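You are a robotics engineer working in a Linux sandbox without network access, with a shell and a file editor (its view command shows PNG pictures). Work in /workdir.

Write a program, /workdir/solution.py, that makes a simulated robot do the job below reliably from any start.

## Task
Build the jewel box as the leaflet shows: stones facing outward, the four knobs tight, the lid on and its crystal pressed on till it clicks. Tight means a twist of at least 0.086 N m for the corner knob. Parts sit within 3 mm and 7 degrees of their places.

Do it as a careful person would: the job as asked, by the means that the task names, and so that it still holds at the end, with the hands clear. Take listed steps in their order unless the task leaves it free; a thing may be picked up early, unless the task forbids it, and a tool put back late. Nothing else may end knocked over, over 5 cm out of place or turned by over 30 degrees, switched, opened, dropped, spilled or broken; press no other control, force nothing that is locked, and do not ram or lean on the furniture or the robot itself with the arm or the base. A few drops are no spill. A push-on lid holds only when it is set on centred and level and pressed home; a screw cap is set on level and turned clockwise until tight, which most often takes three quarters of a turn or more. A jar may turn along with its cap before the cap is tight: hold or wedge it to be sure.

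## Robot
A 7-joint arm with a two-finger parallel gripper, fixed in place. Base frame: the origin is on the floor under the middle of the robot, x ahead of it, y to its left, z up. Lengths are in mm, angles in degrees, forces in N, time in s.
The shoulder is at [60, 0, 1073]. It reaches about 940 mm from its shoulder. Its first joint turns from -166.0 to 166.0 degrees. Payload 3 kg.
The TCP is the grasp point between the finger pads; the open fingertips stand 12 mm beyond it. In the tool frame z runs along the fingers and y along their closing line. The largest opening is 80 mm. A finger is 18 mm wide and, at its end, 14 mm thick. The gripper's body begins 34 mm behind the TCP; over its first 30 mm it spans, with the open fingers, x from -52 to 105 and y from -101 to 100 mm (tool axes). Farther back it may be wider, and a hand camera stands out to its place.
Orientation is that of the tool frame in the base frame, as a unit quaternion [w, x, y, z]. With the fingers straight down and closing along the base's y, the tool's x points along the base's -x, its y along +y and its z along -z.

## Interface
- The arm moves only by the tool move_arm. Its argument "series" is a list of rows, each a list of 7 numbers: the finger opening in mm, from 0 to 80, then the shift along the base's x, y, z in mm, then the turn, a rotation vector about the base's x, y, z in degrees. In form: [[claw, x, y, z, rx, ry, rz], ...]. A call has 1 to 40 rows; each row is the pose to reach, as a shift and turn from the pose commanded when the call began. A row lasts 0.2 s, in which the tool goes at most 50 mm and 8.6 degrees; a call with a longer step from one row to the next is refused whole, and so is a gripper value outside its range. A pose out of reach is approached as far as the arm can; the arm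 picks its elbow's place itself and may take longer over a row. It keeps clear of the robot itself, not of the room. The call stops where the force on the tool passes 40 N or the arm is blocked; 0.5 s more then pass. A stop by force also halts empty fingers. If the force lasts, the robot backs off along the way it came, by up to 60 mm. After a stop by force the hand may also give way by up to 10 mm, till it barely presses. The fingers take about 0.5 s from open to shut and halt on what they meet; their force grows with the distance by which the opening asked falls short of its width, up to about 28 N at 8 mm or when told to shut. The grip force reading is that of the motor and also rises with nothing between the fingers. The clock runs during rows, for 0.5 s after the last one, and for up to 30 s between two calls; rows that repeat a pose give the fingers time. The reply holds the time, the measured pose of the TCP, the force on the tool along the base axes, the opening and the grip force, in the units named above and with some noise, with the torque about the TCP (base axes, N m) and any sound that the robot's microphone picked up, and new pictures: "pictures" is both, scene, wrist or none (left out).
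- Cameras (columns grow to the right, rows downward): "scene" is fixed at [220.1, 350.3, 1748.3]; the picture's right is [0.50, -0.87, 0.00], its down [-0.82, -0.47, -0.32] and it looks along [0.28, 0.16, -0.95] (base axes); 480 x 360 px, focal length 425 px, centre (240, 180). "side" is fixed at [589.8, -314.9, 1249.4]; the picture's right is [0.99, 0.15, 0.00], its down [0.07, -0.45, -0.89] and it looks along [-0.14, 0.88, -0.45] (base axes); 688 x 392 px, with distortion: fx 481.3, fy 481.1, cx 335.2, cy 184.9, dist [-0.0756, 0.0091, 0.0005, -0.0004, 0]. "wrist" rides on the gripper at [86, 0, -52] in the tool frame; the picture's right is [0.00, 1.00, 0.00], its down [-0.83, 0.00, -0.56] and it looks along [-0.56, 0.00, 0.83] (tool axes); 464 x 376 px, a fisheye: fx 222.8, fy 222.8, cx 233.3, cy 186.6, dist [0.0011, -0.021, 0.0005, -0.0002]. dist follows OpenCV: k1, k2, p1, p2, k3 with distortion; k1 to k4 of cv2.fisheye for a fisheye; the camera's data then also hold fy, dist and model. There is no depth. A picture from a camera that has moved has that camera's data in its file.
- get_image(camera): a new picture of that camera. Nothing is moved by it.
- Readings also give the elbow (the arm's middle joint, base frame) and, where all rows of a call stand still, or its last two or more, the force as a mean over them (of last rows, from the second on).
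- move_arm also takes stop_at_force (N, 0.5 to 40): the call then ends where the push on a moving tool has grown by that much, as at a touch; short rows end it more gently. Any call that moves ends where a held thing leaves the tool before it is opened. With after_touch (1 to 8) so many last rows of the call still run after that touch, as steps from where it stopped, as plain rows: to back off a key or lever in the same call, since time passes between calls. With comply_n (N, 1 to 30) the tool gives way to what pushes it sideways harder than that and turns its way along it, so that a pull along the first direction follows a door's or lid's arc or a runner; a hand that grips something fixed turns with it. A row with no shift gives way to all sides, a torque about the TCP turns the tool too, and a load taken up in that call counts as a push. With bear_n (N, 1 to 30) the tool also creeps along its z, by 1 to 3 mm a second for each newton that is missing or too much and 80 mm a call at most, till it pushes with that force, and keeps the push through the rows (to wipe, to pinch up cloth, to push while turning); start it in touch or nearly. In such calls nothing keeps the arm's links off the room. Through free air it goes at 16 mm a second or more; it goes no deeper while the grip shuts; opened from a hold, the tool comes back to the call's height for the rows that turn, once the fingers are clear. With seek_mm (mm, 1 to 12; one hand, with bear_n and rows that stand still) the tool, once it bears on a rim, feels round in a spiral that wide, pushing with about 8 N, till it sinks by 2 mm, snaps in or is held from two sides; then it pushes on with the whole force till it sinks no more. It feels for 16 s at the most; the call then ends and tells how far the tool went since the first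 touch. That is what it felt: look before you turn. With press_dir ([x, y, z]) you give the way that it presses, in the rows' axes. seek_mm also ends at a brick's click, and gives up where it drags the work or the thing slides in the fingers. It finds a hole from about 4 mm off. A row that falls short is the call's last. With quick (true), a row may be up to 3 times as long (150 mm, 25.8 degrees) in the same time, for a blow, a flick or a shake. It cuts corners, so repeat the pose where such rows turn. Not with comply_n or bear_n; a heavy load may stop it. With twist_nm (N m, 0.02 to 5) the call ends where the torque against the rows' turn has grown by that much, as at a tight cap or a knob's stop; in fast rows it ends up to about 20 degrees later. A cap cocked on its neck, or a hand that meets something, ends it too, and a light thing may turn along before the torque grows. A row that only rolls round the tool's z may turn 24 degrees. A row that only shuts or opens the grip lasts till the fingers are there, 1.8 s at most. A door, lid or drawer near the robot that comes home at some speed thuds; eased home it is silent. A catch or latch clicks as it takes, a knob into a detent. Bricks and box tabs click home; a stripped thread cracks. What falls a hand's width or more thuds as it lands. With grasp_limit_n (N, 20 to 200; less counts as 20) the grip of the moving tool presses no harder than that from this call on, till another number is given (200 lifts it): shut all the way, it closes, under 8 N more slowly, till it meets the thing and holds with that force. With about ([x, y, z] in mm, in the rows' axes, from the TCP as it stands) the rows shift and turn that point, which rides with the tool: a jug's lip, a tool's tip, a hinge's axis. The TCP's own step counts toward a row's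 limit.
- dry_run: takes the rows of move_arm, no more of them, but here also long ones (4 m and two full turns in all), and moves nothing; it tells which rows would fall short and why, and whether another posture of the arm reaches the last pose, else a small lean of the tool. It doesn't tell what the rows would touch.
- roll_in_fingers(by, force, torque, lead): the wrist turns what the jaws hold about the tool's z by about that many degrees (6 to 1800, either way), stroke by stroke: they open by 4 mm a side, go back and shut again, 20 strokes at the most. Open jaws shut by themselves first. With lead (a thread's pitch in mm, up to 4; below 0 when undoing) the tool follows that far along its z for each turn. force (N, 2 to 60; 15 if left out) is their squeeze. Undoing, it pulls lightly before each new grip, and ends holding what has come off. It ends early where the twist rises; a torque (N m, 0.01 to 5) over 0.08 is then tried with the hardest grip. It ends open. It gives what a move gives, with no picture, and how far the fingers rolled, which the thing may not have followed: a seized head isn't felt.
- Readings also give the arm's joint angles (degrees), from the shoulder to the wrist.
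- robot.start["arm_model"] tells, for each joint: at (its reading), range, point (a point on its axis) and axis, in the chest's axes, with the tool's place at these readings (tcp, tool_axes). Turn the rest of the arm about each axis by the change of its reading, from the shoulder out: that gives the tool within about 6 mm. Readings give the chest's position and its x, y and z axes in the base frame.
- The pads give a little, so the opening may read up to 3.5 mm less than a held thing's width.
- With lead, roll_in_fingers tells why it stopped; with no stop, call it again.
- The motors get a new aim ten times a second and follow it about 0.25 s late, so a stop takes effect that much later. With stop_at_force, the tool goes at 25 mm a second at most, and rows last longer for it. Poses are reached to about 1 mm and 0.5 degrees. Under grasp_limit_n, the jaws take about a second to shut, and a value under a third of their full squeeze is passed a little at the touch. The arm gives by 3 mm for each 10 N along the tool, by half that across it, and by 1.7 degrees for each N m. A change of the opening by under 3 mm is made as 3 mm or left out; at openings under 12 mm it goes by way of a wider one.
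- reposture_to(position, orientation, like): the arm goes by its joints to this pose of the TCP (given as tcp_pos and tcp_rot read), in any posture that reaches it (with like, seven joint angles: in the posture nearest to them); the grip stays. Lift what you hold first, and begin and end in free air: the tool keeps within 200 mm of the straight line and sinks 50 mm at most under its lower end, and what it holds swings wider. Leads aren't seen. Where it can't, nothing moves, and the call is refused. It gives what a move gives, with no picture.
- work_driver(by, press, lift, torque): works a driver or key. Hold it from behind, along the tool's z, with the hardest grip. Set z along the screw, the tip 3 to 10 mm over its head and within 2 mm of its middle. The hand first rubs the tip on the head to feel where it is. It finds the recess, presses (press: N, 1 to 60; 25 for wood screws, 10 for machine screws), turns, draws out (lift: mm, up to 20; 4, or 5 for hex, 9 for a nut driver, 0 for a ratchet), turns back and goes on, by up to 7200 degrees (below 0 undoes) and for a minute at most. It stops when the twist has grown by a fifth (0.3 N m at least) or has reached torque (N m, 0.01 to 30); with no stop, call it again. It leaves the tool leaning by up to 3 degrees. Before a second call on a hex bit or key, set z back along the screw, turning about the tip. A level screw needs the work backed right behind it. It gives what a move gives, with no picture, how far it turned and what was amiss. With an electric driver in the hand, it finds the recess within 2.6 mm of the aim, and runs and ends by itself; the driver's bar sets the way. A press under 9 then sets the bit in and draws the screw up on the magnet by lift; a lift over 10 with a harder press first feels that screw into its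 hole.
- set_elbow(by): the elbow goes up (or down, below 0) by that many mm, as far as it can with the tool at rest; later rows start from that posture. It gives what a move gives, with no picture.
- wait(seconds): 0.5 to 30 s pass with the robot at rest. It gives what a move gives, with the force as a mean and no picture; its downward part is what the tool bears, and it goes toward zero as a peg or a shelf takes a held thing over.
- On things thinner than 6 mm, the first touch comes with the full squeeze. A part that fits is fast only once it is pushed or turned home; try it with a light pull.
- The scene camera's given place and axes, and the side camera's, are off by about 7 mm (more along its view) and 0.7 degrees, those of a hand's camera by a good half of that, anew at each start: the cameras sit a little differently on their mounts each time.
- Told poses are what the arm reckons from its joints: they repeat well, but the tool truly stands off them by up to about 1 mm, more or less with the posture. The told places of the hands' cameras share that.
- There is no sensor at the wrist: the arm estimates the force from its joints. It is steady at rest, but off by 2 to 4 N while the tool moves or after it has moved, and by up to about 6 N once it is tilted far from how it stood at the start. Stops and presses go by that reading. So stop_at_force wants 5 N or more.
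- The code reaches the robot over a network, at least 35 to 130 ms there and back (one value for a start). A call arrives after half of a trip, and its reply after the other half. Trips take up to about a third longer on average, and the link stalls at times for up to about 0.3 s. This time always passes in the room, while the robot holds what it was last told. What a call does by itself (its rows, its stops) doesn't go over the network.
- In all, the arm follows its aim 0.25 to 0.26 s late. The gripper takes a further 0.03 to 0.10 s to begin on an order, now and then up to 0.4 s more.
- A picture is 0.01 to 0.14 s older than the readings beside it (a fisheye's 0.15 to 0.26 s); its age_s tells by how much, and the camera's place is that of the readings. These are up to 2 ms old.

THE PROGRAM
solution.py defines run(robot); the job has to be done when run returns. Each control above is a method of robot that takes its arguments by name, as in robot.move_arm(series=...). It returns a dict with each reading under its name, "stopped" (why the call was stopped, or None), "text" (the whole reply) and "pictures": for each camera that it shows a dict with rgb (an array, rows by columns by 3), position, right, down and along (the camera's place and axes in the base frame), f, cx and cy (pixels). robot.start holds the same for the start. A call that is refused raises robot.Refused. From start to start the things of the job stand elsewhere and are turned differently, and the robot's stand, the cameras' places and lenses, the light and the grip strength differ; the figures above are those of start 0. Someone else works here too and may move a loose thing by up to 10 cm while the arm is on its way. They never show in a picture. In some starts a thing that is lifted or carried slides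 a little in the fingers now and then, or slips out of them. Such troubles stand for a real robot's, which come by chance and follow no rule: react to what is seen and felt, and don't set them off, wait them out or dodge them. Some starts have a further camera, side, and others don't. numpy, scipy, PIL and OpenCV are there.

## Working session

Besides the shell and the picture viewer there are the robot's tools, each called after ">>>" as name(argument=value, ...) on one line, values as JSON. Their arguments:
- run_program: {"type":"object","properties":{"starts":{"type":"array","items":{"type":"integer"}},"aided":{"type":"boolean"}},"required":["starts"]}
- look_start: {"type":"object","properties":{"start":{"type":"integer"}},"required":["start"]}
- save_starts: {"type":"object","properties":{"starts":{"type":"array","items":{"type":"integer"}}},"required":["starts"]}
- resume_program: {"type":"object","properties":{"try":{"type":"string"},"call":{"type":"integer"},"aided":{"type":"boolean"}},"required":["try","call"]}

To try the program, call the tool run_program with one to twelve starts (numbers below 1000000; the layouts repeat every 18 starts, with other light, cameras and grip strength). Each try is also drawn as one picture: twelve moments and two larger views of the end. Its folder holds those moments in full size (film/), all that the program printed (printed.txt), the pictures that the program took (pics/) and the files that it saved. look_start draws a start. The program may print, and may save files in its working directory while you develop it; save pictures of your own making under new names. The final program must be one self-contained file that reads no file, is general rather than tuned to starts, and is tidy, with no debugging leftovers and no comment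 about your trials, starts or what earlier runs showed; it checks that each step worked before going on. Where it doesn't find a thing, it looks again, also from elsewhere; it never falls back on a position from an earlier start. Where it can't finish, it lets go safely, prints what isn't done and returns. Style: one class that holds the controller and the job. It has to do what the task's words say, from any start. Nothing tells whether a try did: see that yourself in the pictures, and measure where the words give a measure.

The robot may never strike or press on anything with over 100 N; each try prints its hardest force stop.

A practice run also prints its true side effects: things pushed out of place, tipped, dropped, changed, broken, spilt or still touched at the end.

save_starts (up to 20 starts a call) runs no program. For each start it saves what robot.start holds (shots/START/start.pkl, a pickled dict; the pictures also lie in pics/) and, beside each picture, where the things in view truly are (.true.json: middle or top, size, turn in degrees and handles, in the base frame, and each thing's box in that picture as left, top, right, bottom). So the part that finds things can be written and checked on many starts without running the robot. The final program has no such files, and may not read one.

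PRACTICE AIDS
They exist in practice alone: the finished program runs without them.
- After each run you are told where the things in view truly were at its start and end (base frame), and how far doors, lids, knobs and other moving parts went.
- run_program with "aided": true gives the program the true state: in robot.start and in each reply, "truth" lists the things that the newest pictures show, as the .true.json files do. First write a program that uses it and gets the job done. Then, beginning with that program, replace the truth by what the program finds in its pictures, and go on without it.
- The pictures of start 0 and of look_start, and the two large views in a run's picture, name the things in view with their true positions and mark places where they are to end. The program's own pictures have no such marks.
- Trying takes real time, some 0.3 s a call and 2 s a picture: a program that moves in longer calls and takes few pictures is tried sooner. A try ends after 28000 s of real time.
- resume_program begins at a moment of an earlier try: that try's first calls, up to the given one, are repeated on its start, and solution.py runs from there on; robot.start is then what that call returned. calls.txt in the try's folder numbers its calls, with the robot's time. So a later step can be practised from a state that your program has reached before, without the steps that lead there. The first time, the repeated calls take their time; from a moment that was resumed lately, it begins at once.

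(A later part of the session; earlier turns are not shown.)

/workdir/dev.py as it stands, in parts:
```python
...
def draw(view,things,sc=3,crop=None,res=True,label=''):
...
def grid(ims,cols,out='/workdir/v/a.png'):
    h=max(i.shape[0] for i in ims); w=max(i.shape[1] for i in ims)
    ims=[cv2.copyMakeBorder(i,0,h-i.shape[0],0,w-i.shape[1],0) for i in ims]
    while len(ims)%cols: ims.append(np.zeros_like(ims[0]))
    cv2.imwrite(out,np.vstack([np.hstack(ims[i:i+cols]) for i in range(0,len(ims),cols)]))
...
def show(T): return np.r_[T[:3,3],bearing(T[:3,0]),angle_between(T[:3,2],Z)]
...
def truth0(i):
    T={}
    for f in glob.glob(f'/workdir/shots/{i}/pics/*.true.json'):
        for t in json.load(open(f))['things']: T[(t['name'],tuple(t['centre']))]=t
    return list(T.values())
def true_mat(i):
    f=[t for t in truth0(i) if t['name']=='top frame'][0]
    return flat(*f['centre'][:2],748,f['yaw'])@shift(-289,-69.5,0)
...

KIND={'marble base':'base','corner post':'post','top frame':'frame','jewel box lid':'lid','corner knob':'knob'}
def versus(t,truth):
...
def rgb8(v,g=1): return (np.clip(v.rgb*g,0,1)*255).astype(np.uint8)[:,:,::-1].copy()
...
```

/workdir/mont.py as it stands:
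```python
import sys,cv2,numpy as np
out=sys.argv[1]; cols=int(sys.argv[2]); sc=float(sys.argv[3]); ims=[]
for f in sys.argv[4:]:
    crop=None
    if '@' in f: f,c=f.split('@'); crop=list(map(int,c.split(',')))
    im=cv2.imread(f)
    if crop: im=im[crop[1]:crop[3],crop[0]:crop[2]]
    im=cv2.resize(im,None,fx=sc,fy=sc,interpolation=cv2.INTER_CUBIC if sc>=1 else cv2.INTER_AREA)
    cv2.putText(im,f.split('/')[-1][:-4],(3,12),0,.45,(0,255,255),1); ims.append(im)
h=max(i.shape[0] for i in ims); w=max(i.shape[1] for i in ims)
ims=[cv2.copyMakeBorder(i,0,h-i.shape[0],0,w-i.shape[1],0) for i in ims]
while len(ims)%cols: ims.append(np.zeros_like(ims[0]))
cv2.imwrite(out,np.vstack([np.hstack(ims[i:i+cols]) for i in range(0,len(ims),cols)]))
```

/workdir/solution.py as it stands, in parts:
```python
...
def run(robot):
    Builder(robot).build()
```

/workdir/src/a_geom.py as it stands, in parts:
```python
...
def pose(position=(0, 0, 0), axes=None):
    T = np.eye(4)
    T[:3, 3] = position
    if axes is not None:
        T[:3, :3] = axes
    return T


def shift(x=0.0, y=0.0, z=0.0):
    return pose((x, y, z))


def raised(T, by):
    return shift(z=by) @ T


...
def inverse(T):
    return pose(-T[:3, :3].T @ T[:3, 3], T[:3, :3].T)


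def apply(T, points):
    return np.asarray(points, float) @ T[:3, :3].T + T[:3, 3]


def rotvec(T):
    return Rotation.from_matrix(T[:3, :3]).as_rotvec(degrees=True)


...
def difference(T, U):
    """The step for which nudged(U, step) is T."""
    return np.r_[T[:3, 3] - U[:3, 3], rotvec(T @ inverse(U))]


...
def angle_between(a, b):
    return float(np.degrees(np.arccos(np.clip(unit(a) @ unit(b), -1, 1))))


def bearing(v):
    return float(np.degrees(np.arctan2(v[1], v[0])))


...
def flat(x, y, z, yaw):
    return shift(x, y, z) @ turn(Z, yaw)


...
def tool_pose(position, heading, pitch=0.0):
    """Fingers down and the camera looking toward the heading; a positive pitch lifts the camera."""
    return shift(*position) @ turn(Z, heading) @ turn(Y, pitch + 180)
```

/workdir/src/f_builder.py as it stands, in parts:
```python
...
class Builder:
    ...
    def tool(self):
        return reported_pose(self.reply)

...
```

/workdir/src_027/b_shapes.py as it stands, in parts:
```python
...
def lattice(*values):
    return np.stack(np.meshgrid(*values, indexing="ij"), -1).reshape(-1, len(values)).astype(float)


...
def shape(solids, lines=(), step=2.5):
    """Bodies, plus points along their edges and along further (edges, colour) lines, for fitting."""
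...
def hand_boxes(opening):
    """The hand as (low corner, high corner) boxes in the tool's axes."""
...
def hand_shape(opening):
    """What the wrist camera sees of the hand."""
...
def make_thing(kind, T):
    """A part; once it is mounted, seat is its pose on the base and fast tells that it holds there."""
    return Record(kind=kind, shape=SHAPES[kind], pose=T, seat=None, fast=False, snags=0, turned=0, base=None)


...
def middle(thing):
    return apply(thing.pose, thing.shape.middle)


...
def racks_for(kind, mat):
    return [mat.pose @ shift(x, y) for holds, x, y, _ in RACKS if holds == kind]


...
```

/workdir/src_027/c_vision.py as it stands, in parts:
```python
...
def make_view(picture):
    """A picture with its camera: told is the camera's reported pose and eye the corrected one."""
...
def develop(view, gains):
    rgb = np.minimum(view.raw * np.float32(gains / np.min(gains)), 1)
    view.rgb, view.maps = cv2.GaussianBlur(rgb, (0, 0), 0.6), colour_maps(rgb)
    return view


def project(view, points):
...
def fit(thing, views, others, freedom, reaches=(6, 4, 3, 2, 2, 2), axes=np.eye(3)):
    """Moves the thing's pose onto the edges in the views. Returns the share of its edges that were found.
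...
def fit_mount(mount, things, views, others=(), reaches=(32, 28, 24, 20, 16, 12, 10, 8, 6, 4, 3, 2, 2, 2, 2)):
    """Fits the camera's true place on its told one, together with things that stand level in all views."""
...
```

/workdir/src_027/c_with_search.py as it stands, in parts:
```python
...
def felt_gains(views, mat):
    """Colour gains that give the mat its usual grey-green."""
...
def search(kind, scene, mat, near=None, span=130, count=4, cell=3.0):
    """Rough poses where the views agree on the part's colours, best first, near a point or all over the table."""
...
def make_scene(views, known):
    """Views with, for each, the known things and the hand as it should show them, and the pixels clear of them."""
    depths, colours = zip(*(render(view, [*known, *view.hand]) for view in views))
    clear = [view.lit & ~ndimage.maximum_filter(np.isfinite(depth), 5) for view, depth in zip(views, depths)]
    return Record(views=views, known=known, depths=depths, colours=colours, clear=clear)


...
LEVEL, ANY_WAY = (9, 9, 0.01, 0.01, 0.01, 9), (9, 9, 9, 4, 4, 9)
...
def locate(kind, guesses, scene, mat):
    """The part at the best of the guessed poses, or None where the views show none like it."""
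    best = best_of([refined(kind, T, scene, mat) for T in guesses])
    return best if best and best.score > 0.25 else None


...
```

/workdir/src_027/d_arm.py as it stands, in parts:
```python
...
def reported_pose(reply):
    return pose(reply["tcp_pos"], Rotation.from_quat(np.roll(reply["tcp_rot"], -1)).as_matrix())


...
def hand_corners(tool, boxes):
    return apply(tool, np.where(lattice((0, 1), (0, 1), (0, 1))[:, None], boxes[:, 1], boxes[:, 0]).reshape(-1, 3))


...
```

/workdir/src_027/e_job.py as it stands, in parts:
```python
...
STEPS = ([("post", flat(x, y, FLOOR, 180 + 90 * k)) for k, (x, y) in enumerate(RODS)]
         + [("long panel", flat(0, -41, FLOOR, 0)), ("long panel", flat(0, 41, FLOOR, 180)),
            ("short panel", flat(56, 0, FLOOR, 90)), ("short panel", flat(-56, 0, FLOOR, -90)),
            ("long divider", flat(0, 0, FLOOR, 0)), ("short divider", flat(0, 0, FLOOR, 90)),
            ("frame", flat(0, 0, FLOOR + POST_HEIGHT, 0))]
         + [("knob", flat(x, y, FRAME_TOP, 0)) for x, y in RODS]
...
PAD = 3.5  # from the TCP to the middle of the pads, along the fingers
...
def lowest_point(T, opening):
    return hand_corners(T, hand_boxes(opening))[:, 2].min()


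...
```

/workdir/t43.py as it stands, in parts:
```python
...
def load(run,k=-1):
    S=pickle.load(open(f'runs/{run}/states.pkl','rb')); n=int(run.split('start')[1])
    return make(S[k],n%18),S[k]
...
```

View /workdir/v/a.png

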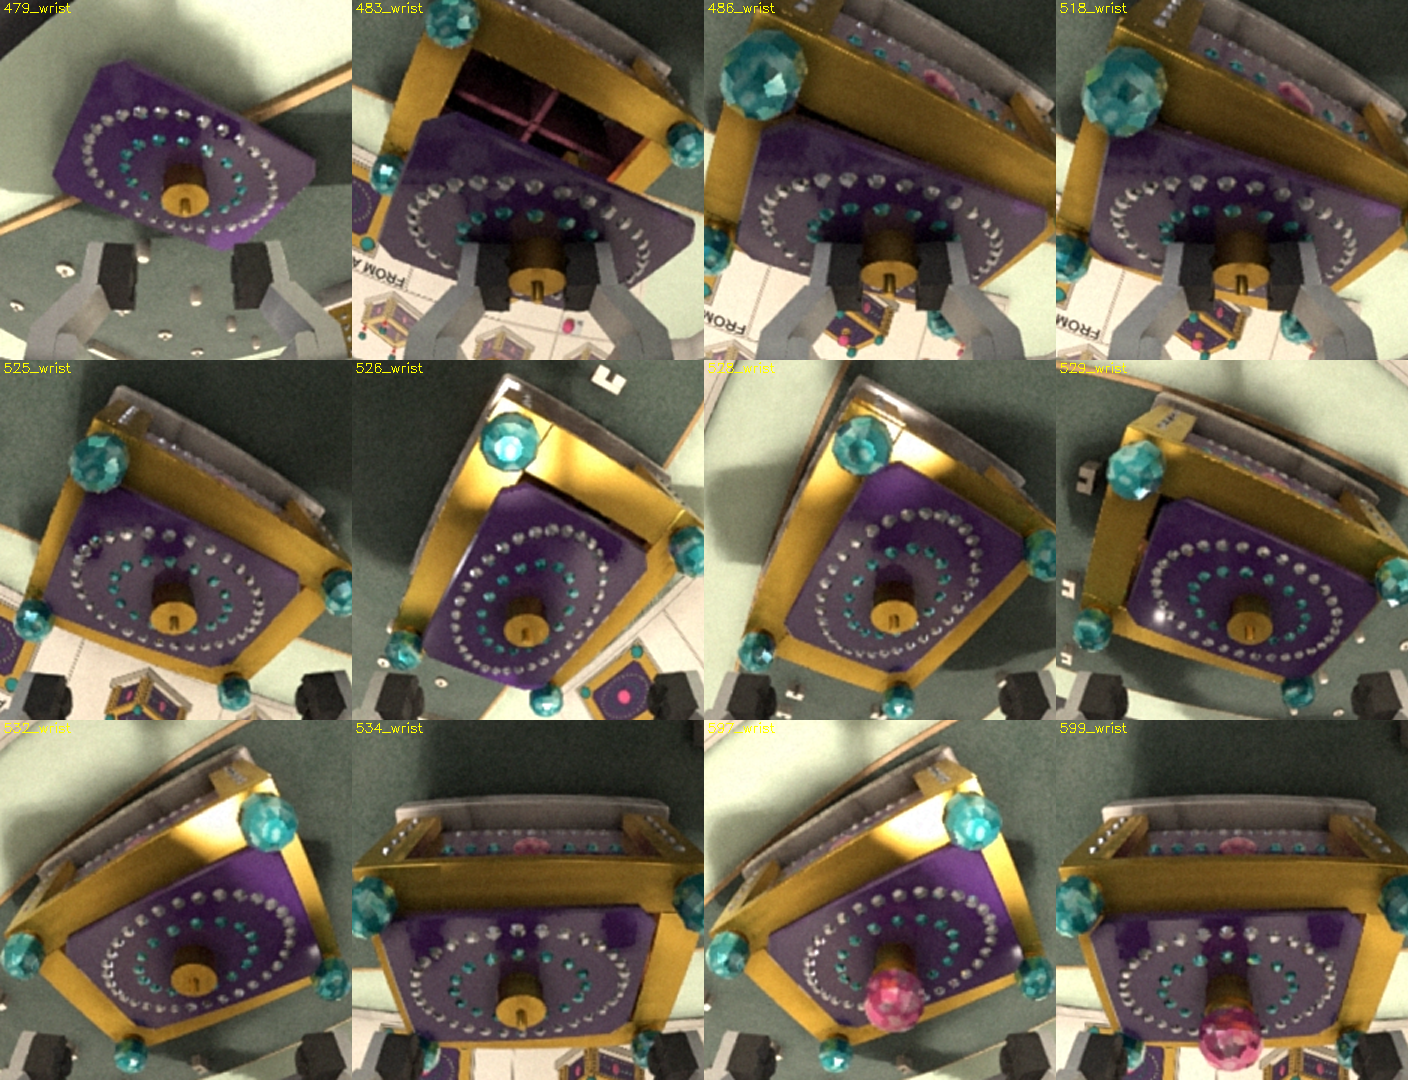

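>>> save_starts(starts=[7200,7206,7207,7209])

```text
shots/7200: start.pkl, pics/000_scene.true.json, pics/000_wrist.true.json, pics/000_side.true.json
shots/7206: start.pkl, pics/000_scene.true.json, pics/000_wrist.true.json, pics/000_side.true.json
shots/7207: start.pkl, pics/000_scene.true.json, pics/000_wrist.true.json, pics/000_side.true.json
shots/7209: start.pkl, pics/000_scene.true.json, pics/000_wrist.true.json, pics/000_side.true.json
```

```bash
cd /workdir && cat t35.py | head -50; ls runs/027_start7206/pics | grep png | sed 's/_wrist.png//' | head -30 | tr '\n' ' '
```

```text
from dev import *
class B(Builder):
    def note(s,*w): s.w=w
def states():
    done={}
    for f in sorted(glob.glob('runs/01[678]*/states.pkl'))[::-1]:
        n=int(f.split('start')[1].split('/')[0]); S=pickle.load(open(f,'rb'))
        if n not in done and S: done[n]=S
    return done
def make(s,n):
    st=pickle.load(open(f'shots/{n}/start.pkl','rb')); b=B(Record(start=st)); b.arm=s['arm']
    b.mat=make_thing('mat',s['mat']); b.leaflet=make_thing('leaflet',s['leaflet'])
    for k,T,seat,fast in s['parts']: p=make_thing(k,T); p.seat=seat; b.parts.append(p)
    b.base=b.mat.base=b.parts[0]; return b
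def first_plan(b,p,seat):
    if tilt(p)<20 and b.plan_install(p,b.base.pose@seat): return 'I'
    if b.plan_regrasp(p): return 'R%.0f'%b.w[1]
    if hasattr(b,'tight'):
        b.tight=True
        if b.plan_regrasp(p): return 'T%.0f'%b.w[1]
if __name__=='__main__':
    D=states(); rng=np.random.default_rng(int(sys.argv[1])); N=int(sys.argv[2]); fails=0; t0=time.time(); tight=0
    for trial in range(N):
        n=int(rng.choice(sorted(D))); kind=str(rng.choice(['crystal','knob','post']))
        b=make(D[n][0],n); p=[q for q in b.parts if q.kind==kind][0]
        tree=cKDTree(make_world(b.mat,b.others(p)).cloud); own=None
        while True:
            at=apply(b.mat.pose,[rng.uniform(-140,400),rng.uniform(130,220) if sys.argv[3]=='back' else rng.uniform(-185,200),0])
            lean=float(rng.choice([0,0,90] if kind=='post' else [0,0,90,118]))
            T=flat(*at,rng.uniform(0,360))@turn(Y,lean)@shift(*-SHAPES[kind].middle)
            pts=apply(T,p.shape.points); g=ground(b.mat,pts)
            if np.ptp(g)>0: continue
            p.pose=raised(T,g[0]-pts[:,2].min()); q=apply(inverse(b.leaflet.pose),middle(p))
            if q[2]<0 and abs(q[0])<225: continue
            if tree.query(apply(p.pose,p.shape.cloud))[0].min()>8: break
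        r=first_plan(b,p,[s for k,s in STEPS if k==kind][0])
        tight+=bool(r and r[0]=='T')
        if not r or r[0]=='T':
            fails+=not r; near=min(b.others(p),key=lambda t:cKDTree(apply(t.pose,t.shape.cloud)).query(middle(p))[0])
            print(r,n,kind,lean,'mat',apply(inverse(b.mat.pose),middle(p))[:2].round(),'leaf',q.round(),'r%.0f'%np.hypot(*(middle(p)[:2]-[60,0])),near.kind,'%.0f'%cKDTree(apply(near.pose,near.shape.cloud)).query(middle(p))[0],flush=True)
    print(fails,'tight',tight,'of',N,time.time()-t0)
000_scene.png 000_side.png 000 001 003 004 006 007 012 013 015 016 018 022 023 028 029 032 037 043 051 054 055 056 058 063 073 074 075 079 
```

```bash
cd /workdir && cat > t54.py <<'E'
from dev import *
class Tidy:
    def __init__(s,run):
        s.n=int(run.split('start')[1]); s.dir=f'runs/{run}/pics'; s.start=pickle.load(open(f'shots/{s.n}/start.pkl','rb'))
        s.cam=inverse(reported_pose(s.start))@make_view(s.start['pictures']['wrist']).told
        s.mount=np.eye(4); s.gains=np.ones(3); s.truth=truth0(s.n); s.mat=make_thing('mat',true_mat(s.n))
        s.ids=sorted(int(f.split('/')[-1][:3]) for f in glob.glob(s.dir+'/*_wrist.png'))
        s.gains=felt_gains([s.view(k) for k in s.ids[1:7]],s.mat)
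        b=[t for t in s.truth if t['name']=='marble base'][0]; s.base=make_thing('base',flat(*b['centre'][:2],748,b['yaw']))
        s.mount=fit_mount(s.mount,[s.base],[s.view(k) for k in s.ids[7:13]],[]); s.mat.base=s.base
    def view(s,k,opening=80):
        p=json.load(open(f'{s.dir}/{k:03d}_wrist.json')); p['rgb']=cv2.imread(f'{s.dir}/{k:03d}_wrist.png')[:,:,::-1]
        v=develop(make_view(p),s.gains); v.eye=v.told@s.mount; v.tool=v.told@inverse(s.cam)
        v.hand=[Record(shape=hand_shape(opening),pose=v.tool)]; return v
def box(T,n): return [make_thing('base',T)]+[make_thing(k,T@seat) for k,seat in STEPS[:n]]
def rel(T,U):
    D=inverse(U)@T; return np.r_[D[:3,3],rotvec(D)]
E
cat > t55.py <<'E'
from t54 import *
r=Tidy('027_start7206'); print(difference(r.mount,np.eye(4)),show(r.base.pose),[t for t in r.truth if 'base' in t['name'] or 'lid' in t['name']])
V=[r.view(k) for k in (525,526,528,529)]
B=r.base; B.pose=flat(392,572,748,bearing(B.pose[:3,0]))
th=box(B.pose,15)
print(fit(B,V,th[1:],LEVEL,(9,7,5,3,2,2)),show(B.pose))
th=box(B.pose,15); F=th[11]
print(fit(F,V,th[:11]+th[12:]+[make_thing('lid',B.pose@STEPS[15][1])],ANY_WAY,(5,3,2,2)),rel(F.pose,B.pose))
L=make_thing('lid',B.pose@STEPS[15][1]); print(fit(L,V,th,ANY_WAY,(12,9,7,5,3,2,2)),rel(L.pose,B.pose@STEPS[15][1]))
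ims=[draw(v,th+[L],2,(middle(L),110)) for v in V[:2]]
# before pick
V=[r.view(k) for k in (475,476,477)]
sc=make_scene(V,[]); G=locate('lid',search('lid',sc,r.mat,count=2),sc,r.mat); print(G.score,show(G.pose))
ims+=[draw(V[0],[G],2,(middle(G),110))]
for k in (483,486,518):
    v=r.view(k,18); H=make_thing('lid',raised(B.pose@STEPS[15][1],v.tool[2,3]-PAD-19-(B.pose@STEPS[15][1])[2,3]))
    q=fit(H,[v],th,(4,4,4,4,4,4),(12,9,7,5,3,2,2)); print(k,q,'tool',rel(v.tool,B.pose@STEPS[15][1]),'lid',rel(H.pose,B.pose@STEPS[15][1]),'grip',(inverse(v.tool)@H.pose@shift(z=19))[:3,3])
    ims.append(draw(v,th+[H],2,((233,220),110)))
grid(ims,3)
E
python t55.py
```

```text
[-1.2  -4.7  -4.9   0.06 -0.28  0.4 ] [394.26 572.87 747.52 -51.17   0.08] [{'name': 'marble base', 'centre': [394.0, 573.0, 791.0], 'size': [142.0, 112.0, 86.0], 'yaw': -51.0, 'tilt': 0, 'foot_top_z': [748.0, 834.0], 'box': [196, 107, 270, 174]}, {'name': 'jewel box lid', 'centre': [297.0, 354.0, 762.0], 'size': [100.0, 70.0, 28.0], 'yaw': -106.0, 'tilt': 0, 'foot_top_z': [748.0, 776.0], 'box': [276, 204, 330, 257]}]
0.4306349443110792 [392.08 571.12 748.   -50.17   0.  ]
0.45460756568443483 [-0.36  0.21 73.13 -0.1   0.01 -0.09]
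0.42856729429623175 [ 6.48 -0.34  2.82 -0.09 -3.79 -0.21]
0.8602916085678908 [297.58 353.67 748.    74.21   0.  ]
483 0.4536419100081134 tool [ -0.04   0.62  73.43 155.09 -90.4    0.  ] lid [-0.74  1.4  52.51  0.17  0.35 -1.02] grip [-0.93  0.13  1.92]
486 0.329529993541288 tool [ -0.61   0.63  28.22 155.47 -90.68  -0.16] lid [-1.62  2.79  4.21  0.07  0.37  2.93] grip [-2.29 -0.28  5.01]
518 0.3197591200041025 tool [  2.64  -2.26  27.53 155.43 -90.34   0.73] lid [ 1.99 -0.99  3.62 -2.17 -0.03  4.05] grip [-2.12 -0.38  4.9 ]
```

View /workdir/v/a.png

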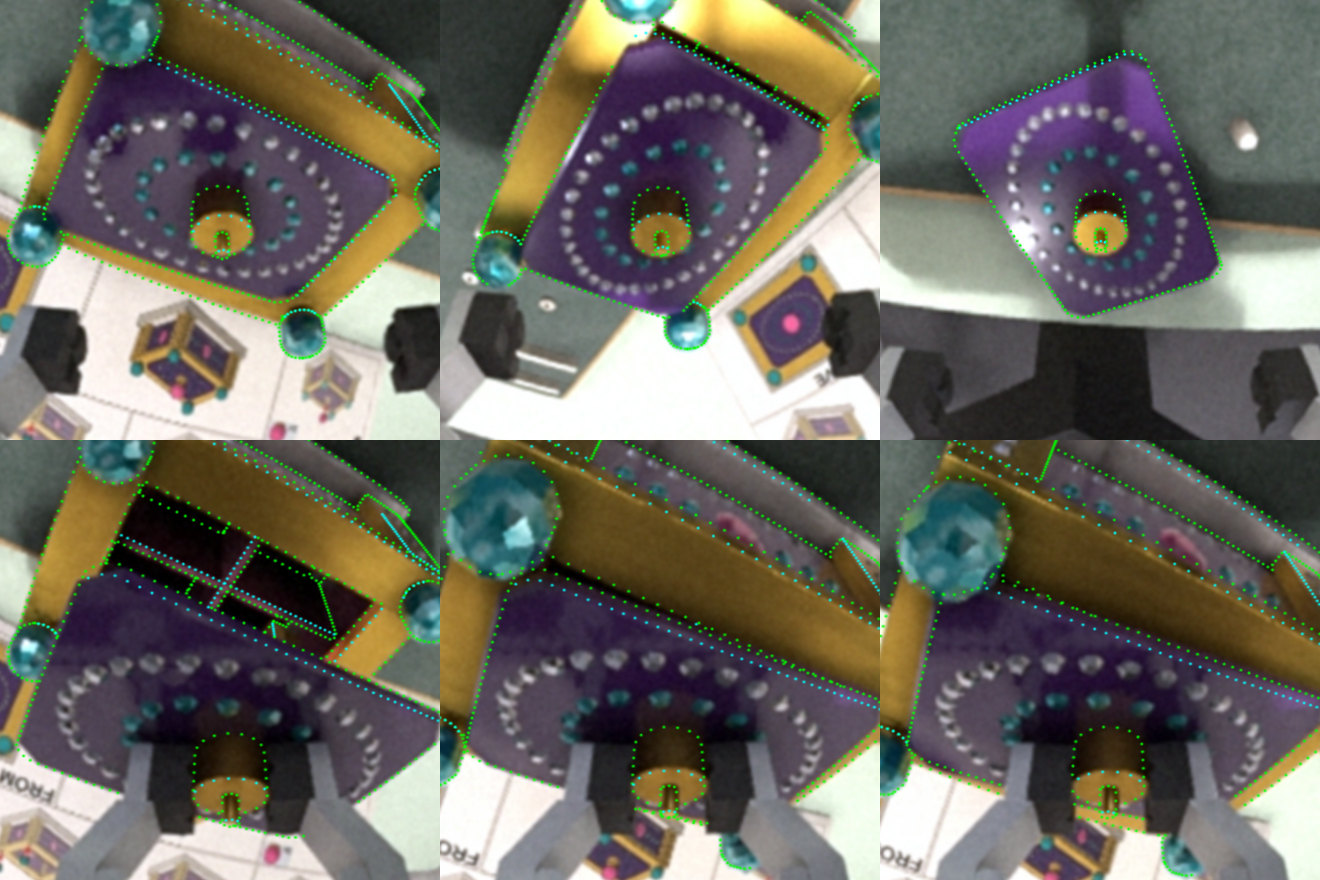

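```bash
cd /workdir && for s in 7200 7207; do P=runs/027_start$s/pics; ls $P | grep png | sed 's/_wrist.png//' | awk '$1>=140' | tr '\n' ' '; echo; wc -l runs/027_start$s/calls.txt; tail -1 runs/027_start$s/calls.txt; done; cat > t56.py <<'E'
from t54 import *
r=Tidy(sys.argv[1])
for k in r.ids:
    if int(sys.argv[2])<=k<=int(sys.argv[3]):
        p=json.load(open(f'{r.dir}/{k:03d}_wrist.json')); p['rgb']=np.zeros((376,464,3)); T=make_view(p).told@inverse(r.cam)
        print(k,T[:3,3].round(),'mat',apply(inverse(r.mat.pose),T[:3,3]).round(),'lean %.0f'%angle_between(T[:3,2],-Z))
E
python t56.py 027_start7200 170 330 | awk '{printf "%s | ", $0} END{print ""}' | sed 's/  */ /g'
```

```text
141 146 147 148 149 151 155 162 164 170 171 172 175 179 186 188 193 194 196 198 199 200 201 209 210 212 213 221 222 224 229 236 237 240 248 249 250 261 262 263 269 277 279 287 288 289 290 291 292 294 295 297 298 304 305 308 314 315 316 324 325 327 328 330 331 332 334 336 337 
289 runs/027_start7200/calls.txt
289 833.4 s move_arm
140 143 147 148 151 155 161 169 172 173 174 175 176 181 187 189 194 195 197 200 205 212 214 219 221 222 224 225 226 227 232 238 240 246 247 248 257 258 259 263 266 267 268 276 278 281 289 291 294 295 296 297 298 299 303 304 309 311 312 319 321 322 327 328 329 330 332 334 335 336 337 338 341 343 344 
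302 runs/027_start7207/calls.txt
302 866.5 s move_arm
170 [281. 571. 863.] mat [-165. -101. 115.] lean 0 | 171 [281. 572. 863.] mat [-166. -100. 115.] lean 0 | 172 [281. 573. 862.] mat [-166. -99. 114.] lean 0 | 175 [281. 571. 832.] mat [-165. -101. 84.] lean 0 | 179 [506. 577. 903.] mat [ -7. 60. 155.] lean 0 | 186 [530. 543. 874.] mat [ 33. 52. 126.] lean 0 | 188 [530. 543. 874.] mat [ 33. 52. 126.] lean 0 | 193 [301. 758. 861.] mat [-281. 48. 113.] lean 0 | 194 [301. 759. 861.] mat [-281. 48. 113.] lean 0 | 196 [301. 759. 862.] mat [-281. 48. 114.] lean 0 | 198 [249. 731. 863.] mat [-299. -8. 115.] lean 0 | 199 [249. 731. 863.] mat [-299. -8. 115.] lean 0 | 200 [249. 731. 862.] mat [-299. -8. 114.] lean 0 | 201 [247. 730. 833.] mat [-300. -10. 85.] lean 0 | 209 [341. 686. 862.] mat [-202. 23. 114.] lean 0 | 210 [342. 685. 862.] mat [-200. 24. 114.] lean 0 | 212 [342. 686. 863.] mat [-201. 24. 115.] lean 0 | 213 [353. 672. 823.] mat [-183. 22. 75.] lean 45 | 221 [350. 695. 827.] mat [-201. 37. 79.] lean 0 | 222 [350. 694. 827.] mat [-201. 36. 79.] lean 0 | 224 [350. 696. 827.] mat [-202. 37. 79.] lean 0 | 229 [351. 683. 823.] mat [-193. 29. 75.] lean 45 | 236 [349. 696. 827.] mat [-203. 37. 79.] lean 0 | 237 [350. 696. 828.] mat [-202. 37. 80.] lean 0 | 240 [350. 696. 827.] mat [-203. 37. 79.] lean 0 | 248 [298. 756. 861.] mat [-281. 44. 113.] lean 0 | 249 [299. 756. 862.] mat [-281. 45. 114.] lean 0 | 250 [329. 777. 832.] mat [-274. 80. 84.] lean 20 | 261 [247. 730. 863.] mat [-300. -10. 115.] lean 0 | 262 [247. 730. 862.] mat [-301. -10. 114.] lean 0 | 263 [246. 731. 832.] mat [-301. -10. 84.] lean 10 | 269 [576. 575. 905.] mat [ 44. 106. 157.] lean 10 | 277 [530. 544. 873.] mat [ 33. 53. 125.] lean 0 | 279 [530. 544. 874.] mat [ 33. 52. 126.] lean 0 | 287 [364. 670.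 826.] mat [-174. 28. 78.] lean 0 | 288 [365. 669. 827.] mat [-173. 28. 79.] lean 0 | 289 [404. 379. 947.] mat [ 57. -154. 199.] lean 10 | 290 [590. 224. 948.] mat [ 298. -136. 200.] lean 10 | 291 [559. 466. 948.] mat [108. 17. 200.] lean 10 | 292 [710. 304. 948.] mat [329. 5. 200.] lean 10 | 294 [255. 726. 948.] mat [-292. -7. 200.] lean 10 | 295 [403. 620. 948.] mat [-111. 19. 200.] lean 10 | 297 [351. 694. 826.] mat [-200. 36. 78.] lean 0 | 298 [351. 694. 826.] mat [-200. 36. 78.] lean 0 | 304 [366. 667. 827.] mat [-171. 28. 79.] lean 0 | 305 [366. 668. 827.] mat [-171. 28. 79.] lean 0 | 308 [366. 667. 827.] mat [-171. 27. 79.] lean 0 | 314 [353. 662. 811.] mat [-177. 14. 63.] lean 0 | 315 [353. 661. 826.] mat [-177. 14. 78.] lean 0 | 316 [355. 647. 792.] mat [-165. 6. 44.] lean 14 | 324 [370. 647. 827.] mat [-154. 16. 79.] lean 0 | 325 [370. 648. 812.] mat [-154. 16. 64.] lean 0 | 327 [401. 654. 812.] mat [-136. 42. 64.] lean 0 | 328 [401. 653. 826.] mat [-136. 41. 78.] lean 0 | 330 [401. 654. 827.] mat [-136. 43. 79.] lean 0 | 
```

```bash
cd /workdir && P=runs/027_start7200/pics; f=""; for k in 201 209 210 212 213 221 222 224 229 236 237 240 287 297 304 305 314 316 324 325 327 328 336 337; do f="$f $P/${k}_wrist.png@80,60,390,340"; done; python mont.py v/a.png 6 0.8 $f
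```

```text
(no output)
```

View /workdir/v/a.png

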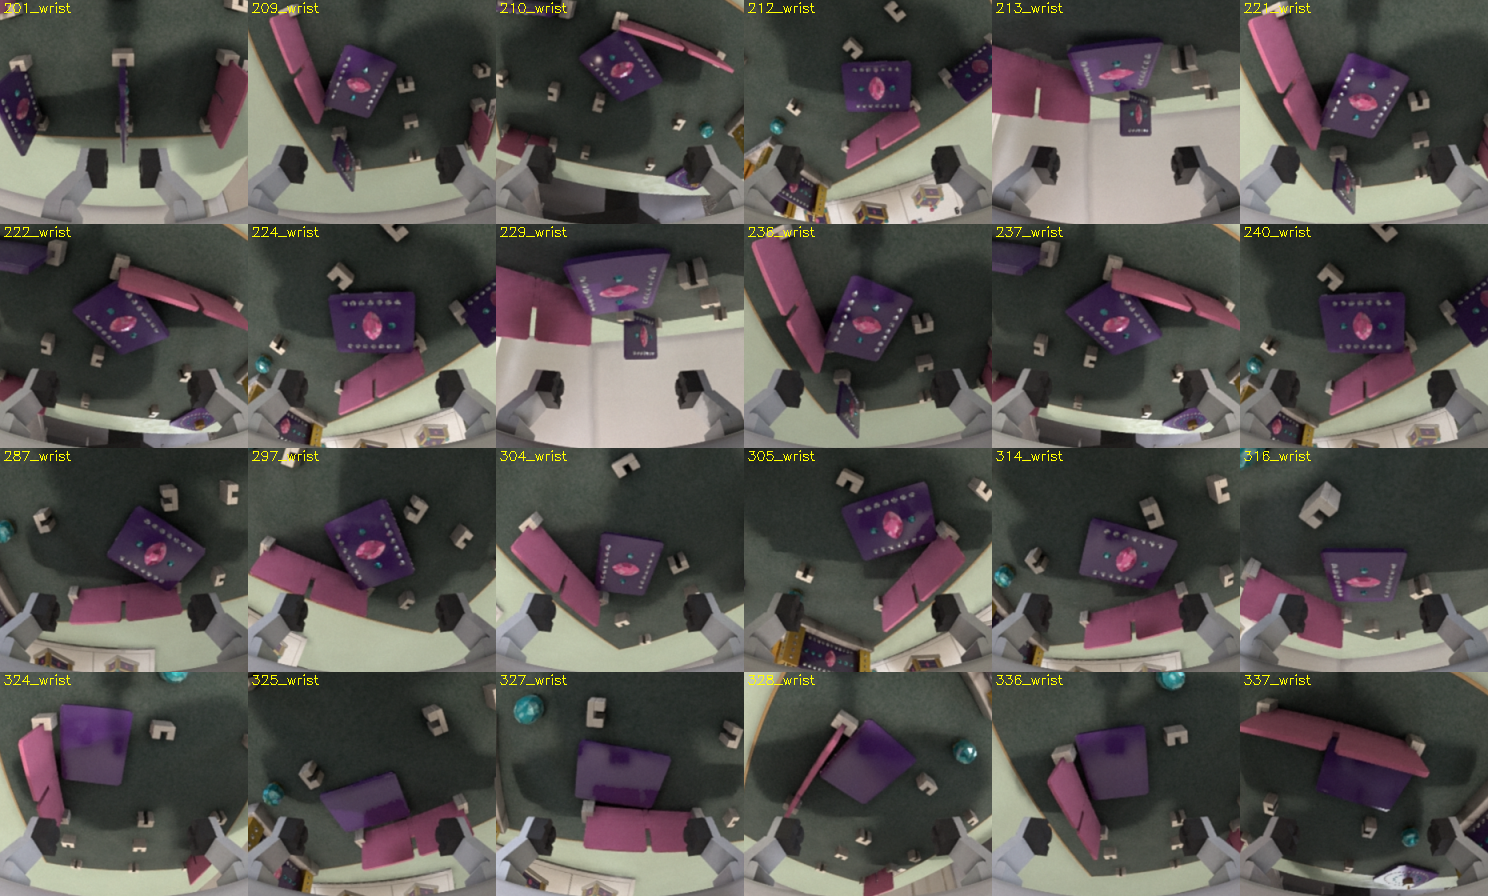

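```bash
cd /workdir && python t56.py 027_start7207 187 345 | awk '{printf "%s | ", $0} END{print ""}' | sed 's/  */ /g' | sed 's/\[[^]]*\] mat//g';  P=runs/027_start7207/pics; f=""; for k in 194 200 205 212 219 221 222 225 232 238 240 246 248 257 258 259 263 268 276 289 303 311 329 344; do f="$f $P/${k}_wrist.png@80,60,390,340"; done; python mont.py v/a.png 6 0.8 $f
```

```text
187  [ -0. 70. 125.] lean 0 | 189  [ 0. 70. 125.] lean 0 | 194  [-163. -101. 115.] lean 0 | 195  [-162. -101. 114.] lean 0 | 197  [-163. -101. 115.] lean 0 | 200  [-165. -100. 84.] lean 10 | 205  [ 0. 111. 156.] lean 10 | 212  [ -0. 70. 126.] lean 0 | 214  [ -0. 70. 125.] lean 0 | 219  [-264. 31. 118.] lean 0 | 221  [-264. 31. 118.] lean 0 | 222  [-265. 32. 118.] lean 0 | 224  [-299. -11. 122.] lean 0 | 225  [-299. -11. 122.] lean 0 | 226  [-299. -12. 122.] lean 0 | 227  [-299. -10. 85.] lean 0 | 232  [ 55. 71. 156.] lean 0 | 238  [ 0. 70. 126.] lean 0 | 240  [ 0. 70. 125.] lean 0 | 246  [-263. 32. 115.] lean 0 | 247  [-263. 33. 114.] lean 0 | 248  [-274. 79. 85.] lean 30 | 257  [-299. -10. 115.] lean 0 | 258  [-300. -9. 115.] lean 0 | 259  [-300. -8. 84.] lean 0 | 263  [-219. 17. 157.] lean 0 | 266  [-220. 17. 114.] lean 0 | 267  [-220. 17. 114.] lean 0 | 268  [-267. 40. 73.] lean 45 | 276  [-248. 34. 64.] lean 0 | 278  [-248. 34. 64.] lean 0 | 281  [-257. 36. 74.] lean 45 | 289  [-248. 34. 63.] lean 1 | 291  [-249. 34. 63.] lean 0 | 294  [-273. -20. 200.] lean 10 | 295  [330. 12. 199.] lean 10 | 296  [110. 22. 200.] lean 10 | 297  [-110. 21. 199.] lean 10 | 298  [ 61. -148. 200.] lean 10 | 299  [ 301. -127. 200.] lean 10 | 303  [-249. 34. 63.] lean 0 | 304  [-249. 34. 79.] lean 0 | 309  [-265. 26. 63.] lean 0 | 311  [-265. 27. 63.] lean 0 | 312  [-266. 27. 63.] lean 0 | 319  [-268. 27. 63.] lean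 0 | 321  [-269. 28. 63.] lean 0 | 322  [-286. 47. 73.] lean 45 | 327  [200. 22. 219.] lean 10 | 328  [241. -68. 240.] lean 10 | 329  [ 0. -39. 240.] lean 10 | 330  [-240. -120. 240.] lean 10 | 332  [-133. -79. 220.] lean 10 | 334  [ 20. -78. 219.] lean 10 | 335  [ -0. 71. 125.] lean 0 | 336  [ -0. 71. 126.] lean 0 | 337  [ -0. 70. 126.] lean 0 | 338  [ -0. 71. 126.] lean 0 | 341  [-267. 41. 78.] lean 0 | 343  [-267. 41. 78.] lean 0 | 344  [-274. 43. 73.] lean 45 | 
```

View /workdir/v/a.png

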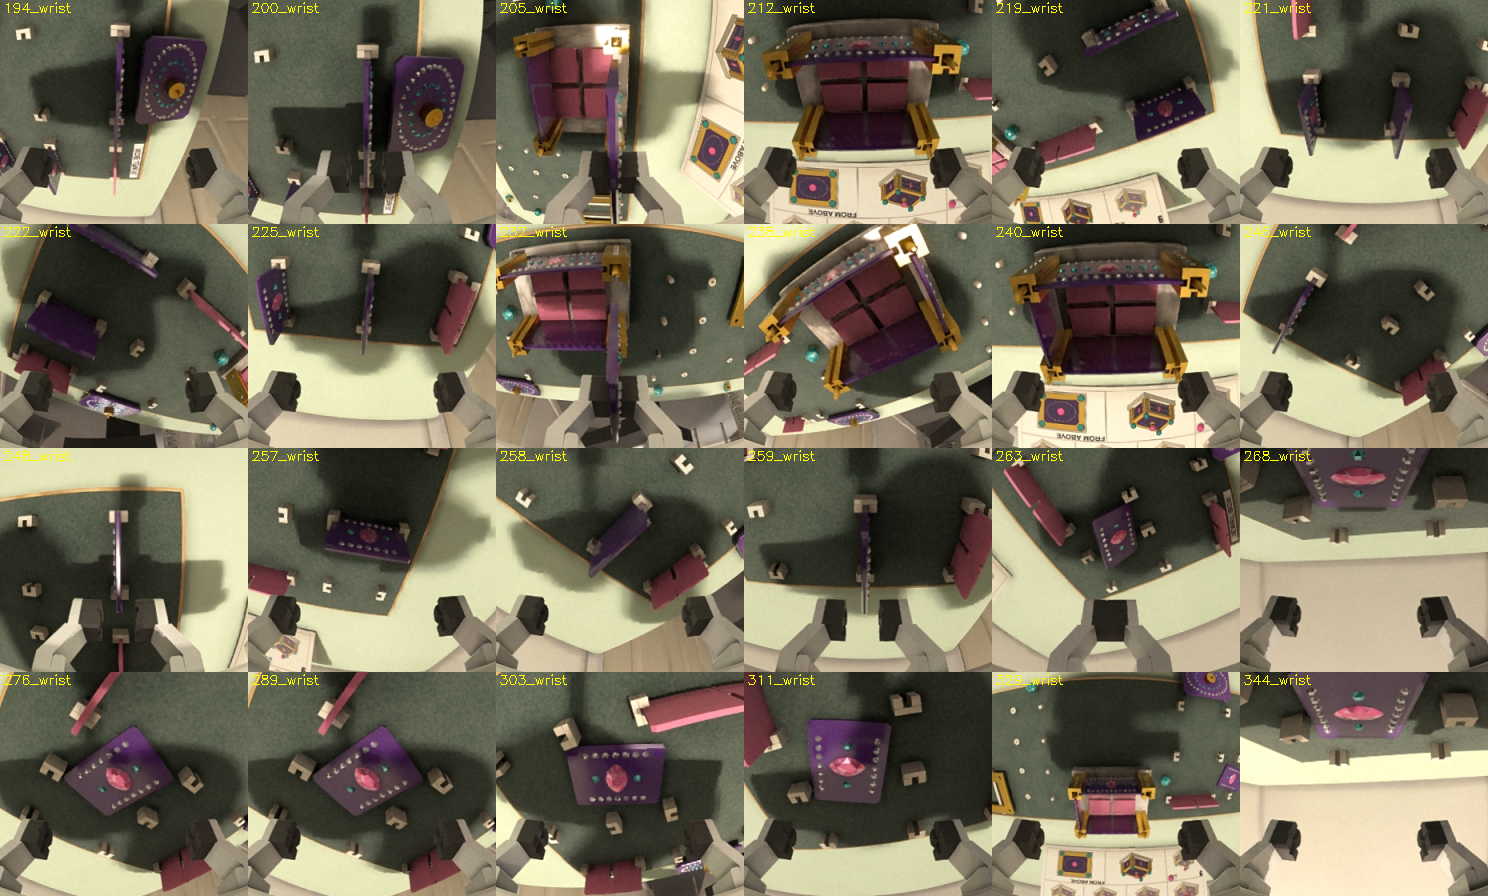

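```bash
cd /workdir && cat > t57.py <<'E'
from t54 import *
for p in (-45,-29,-14,0,47): T=tool_pose((0,0,0),0,p); print(p,lowest_point(T,69),hand_corners(T,hand_boxes(69)[:1])[:,2].min())
r=Tidy('027_start7209'); print(difference(r.mount,np.eye(4)),show(r.base.pose))
V=[r.view(k) for k in (239,241,261,263)]
B=r.base; th=box(B.pose,8)
print(fit(B,V,th[1:],LEVEL,(5,3,2,2)),show(B.pose))
th=box(B.pose,8)
for t,(k,seat) in zip(th[1:],STEPS):
    q=fit(t,V,[u for u in th if u is not t],(3,3,1,3,3,5),(5,3,2,2)); print(k,'%.2f'%q,rel(t.pose,B.pose@seat))
L=make_thing('long divider',B.pose@STEPS[8][1]); V=[r.view(k) for k in (261,263)]+[r.view(277,3)]
print(fit(L,V,th,(3,1,1,9,1,2),(7,5,3,2,2)),rel(L.pose,B.pose@STEPS[8][1]))
ims=[draw(v,th+[L],2,(middle(L),110)) for v in V[:2]]
W=[r.view(k) for k in (267,268,271)]
sc=make_scene(W,[]); G=locate('short divider',racks_for('short divider',r.mat),sc,r.mat); print(G.score,show(G.pose),[t['centre'] for t in r.truth if t['name']=='short divider'])
ims+=[draw(w,[G],2,(middle(G),110)) for w in W[:2]]
v=r.view(273,17); print('tool over divider',rel(v.tool,G.pose)); ims+=[draw(v,[G],2,(middle(G),110))]
v=V[2]; print('tool over seat',rel(v.tool,B.pose@STEPS[9][1]))
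H=make_thing('short divider',raised(B.pose@STEPS[9][1],97.5)); ims+=[draw(v,th+[L,H],2,((233,220),110))]
grid(ims,3)
E
python t57.py
```

```text
-45 -43.84062043356596 -14.849242404917499
-29 -14.85872306788978 -14.85872306788978
-14 -13.820845775708966 -13.820845775708966
0 -12.000000000000002 -12.000000000000002
47 -14.766163635322517 -14.766163635322517
[-0.24  0.09  2.22  0.11  0.37 -0.33] [511.06 449.35 748.15  70.13   0.2 ]
0.4178960214418087 [510.99 449.5  748.15  70.14   0.2 ]
post 0.61 [-0.69  0.8   1.11  0.8   0.11 -0.81]
post 0.43 [ 0.28  0.01  1.46 -0.05 -0.16 -0.41]
post 0.54 [ 0.36  0.03  1.26 -0.26 -0.22 -0.85]
post 0.44 [-0.01  0.09  1.09 -0.02  0.03 -0.18]
long panel 0.39 [ 0.09  0.51 -0.74  0.47 -0.95 -0.21]
long panel 0.46 [-0.02  0.59 -1.33  0.18  0.14 -0.12]
short panel 0.35 [-0.03 -0.35  0.4  -0.82 -0.43 -0.01]
short panel 0.49 [ 0.19  0.84  1.07  0.94  0.83 -0.62]
0.5128852445363765 [ 0.52 -0.34  1.15 -0.5  -0.04 -0.12]
0.8759619226082039 [151.6  556.73 748.   -45.29   0.  ] [[152.0, 556.0, 770.0]]
tool over divider [  23.05    1.08   74.52 -179.28    0.21  -15.44]
tool over seat [ -23.16   -0.33  134.34   -0.3  -170.38    0.53]
```

View /workdir/v/a.png

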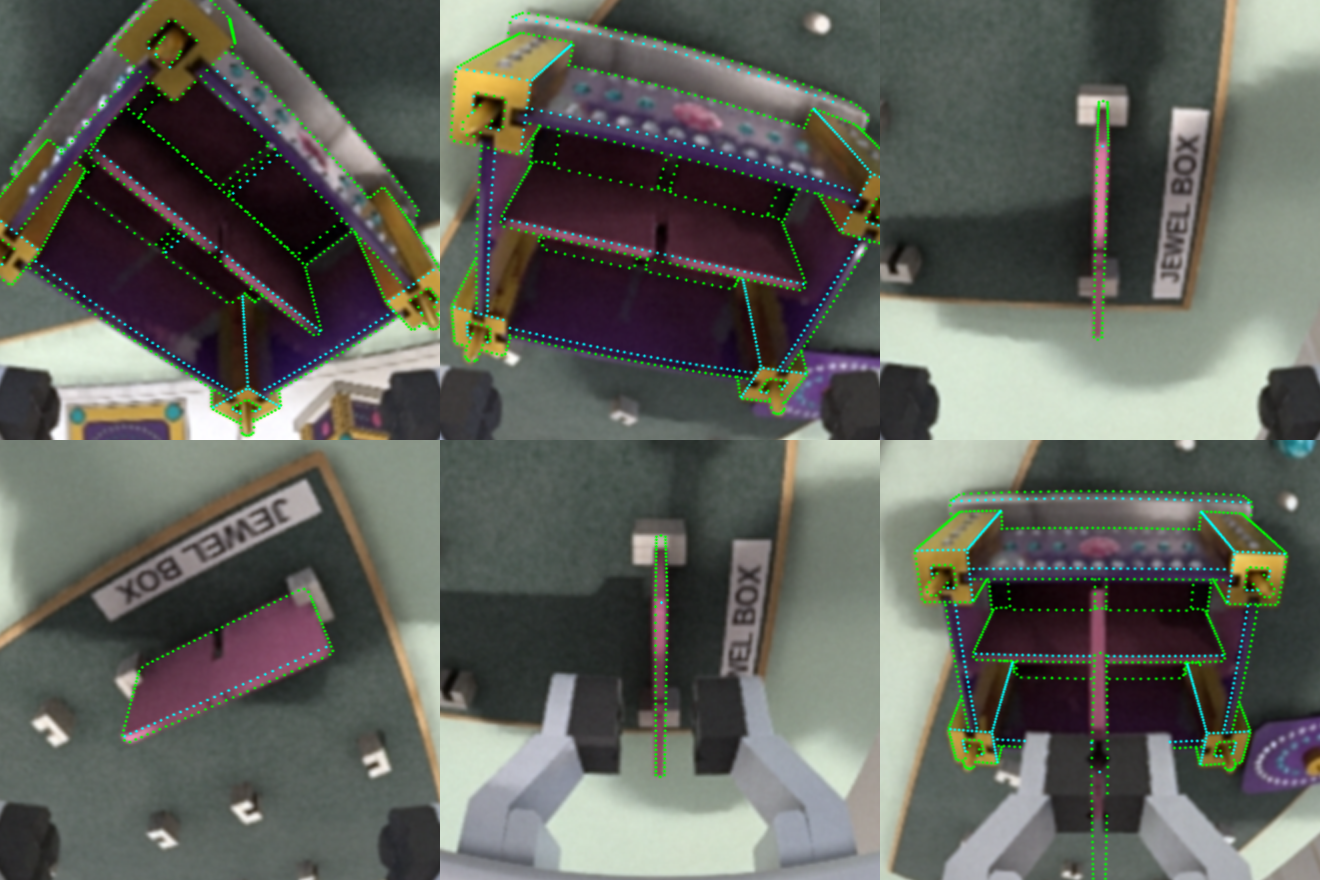

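```bash
cd /workdir && cat > t58.py <<'E'
from t54 import *
r=Tidy('027_start7209')
ims=[]
for k,kind,x,depth,pitch in ((254,'long divider',0,16,0),(277,'short divider',0,0,0),(421,'short divider',0,0,0),(491,'short divider',0,0,0),(553,'short divider',0,0,0)):
    v=r.view(k,3); T=r.base.pose@STEPS[8 if k==254 else 9][1]
    print(k,rel(v.tool,T))
    H=make_thing(kind,raised(T,97.5))
    im=cv2.resize(rgb8(v,1.3),None,fx=4,fy=4,interpolation=cv2.INTER_CUBIC)
    L,_,h=H.shape.size
    for p in lattice([-L/2,L/2],[0],[0,h]):
        q=project(v,apply(H.pose,p)); c=tuple(int(a) for a in (q+.5)*4); cv2.line(im,(c[0]+12,c[1]),(c[0]+50,c[1]),(0,255,0),1); cv2.putText(im,'%d,%d'%(p[0],p[2]),(c[0]+50,c[1]),0,.5,(0,255,0),1)
    ims.append(im[400:1400,800:1100])
grid(ims,5)
E
python t58.py; python t56.py 027_start7209 277 610 | awk '{printf "%s | ", $0} END{print ""}' | sed 's/  */ /g' | sed 's/\[[^]]*\] mat//g'
```

```text
254 [ -0.25   0.11 129.22  -0.44 179.95  -0.17]
277 [ -23.04   -0.45  134.34   -0.29 -170.38    0.53]
421 [ -24.33   -1.09  133.33   -0.01 -169.7     0.04]
491 [ -24.09   -1.46  135.93    0.03 -170.     -0.65]
553 [ -24.08   -1.88  135.63   -0.01 -170.15    0.58]
277  [ 51. 92. 151.] lean 9 | 405  [ 29. 81. 127.] lean 0 | 406  [ 29. 81. 126.] lean 0 | 408  [ 29. 82. 126.] lean 0 | 409  [ 29. 81. 127.] lean 0 | 412  [-297. -98. 131.] lean 0 | 413  [-296. -98. 131.] lean 0 | 414  [-297. -98. 131.] lean 0 | 416  [-276. -97. 88.] lean 22 | 421  [ 52. 93. 150.] lean 10 | 454  [ 30. 84. 126.] lean 0 | 455  [ 30. 83. 126.] lean 0 | 457  [ 31. 82. 126.] lean 0 | 458  [ 31. 82. 127.] lean 0 | 461  [ 30. 83. 126.] lean 0 | 463  [ 30. 83. 126.] lean 0 | 469  [ 30. 83. 126.] lean 0 | 470  [ 30. 82. 126.] lean 0 | 472  [ 31. 82. 127.] lean 0 | 473  [ 30. 83. 127.] lean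 0 | 484  [ 31. 83. 139.] lean 0 | 485  [ 30. 82. 139.] lean 0 | 487  [51. 92. 97.] lean 10 | 491  [ 51. 93. 153.] lean 10 | 525  [ 30. 83. 126.] lean 0 | 526  [ 31. 83. 126.] lean 0 | 527  [ 30. 82. 126.] lean 0 | 529  [ 30. 83. 126.] lean 0 | 530  [ 30. 83. 126.] lean 0 | 533  [ 30. 83. 127.] lean 0 | 537  [ 30. 83. 126.] lean 0 | 538  [ 30. 82. 126.] lean 0 | 539  [ 30. 82. 126.] lean 0 | 541  [ 30. 83. 127.] lean 0 | 547  [ 31. 83. 140.] lean 0 | 548  [ 30. 83. 139.] lean 0 | 549  [ 50. 90. 116.] lean 16 | 553  [ 51. 94. 152.] lean 10 | 586  [ 30. 83. 126.] lean 0 | 587  [ 30. 83. 126.] lean 0 | 588  [ 30. 82. 126.] lean 0 | 591  [ 29. 83. 126.] lean 0 | 594  [ 30. 84. 126.] lean 0 | 596  [ 30. 83. 126.] lean 0 | 602  [ 30. 83. 126.] lean 0 | 603  [ 31. 83. 127.] lean 0 | 604  [ 30. 82. 126.] lean 0 | 606  [ 30. 83. 127.] lean 0 | 
```

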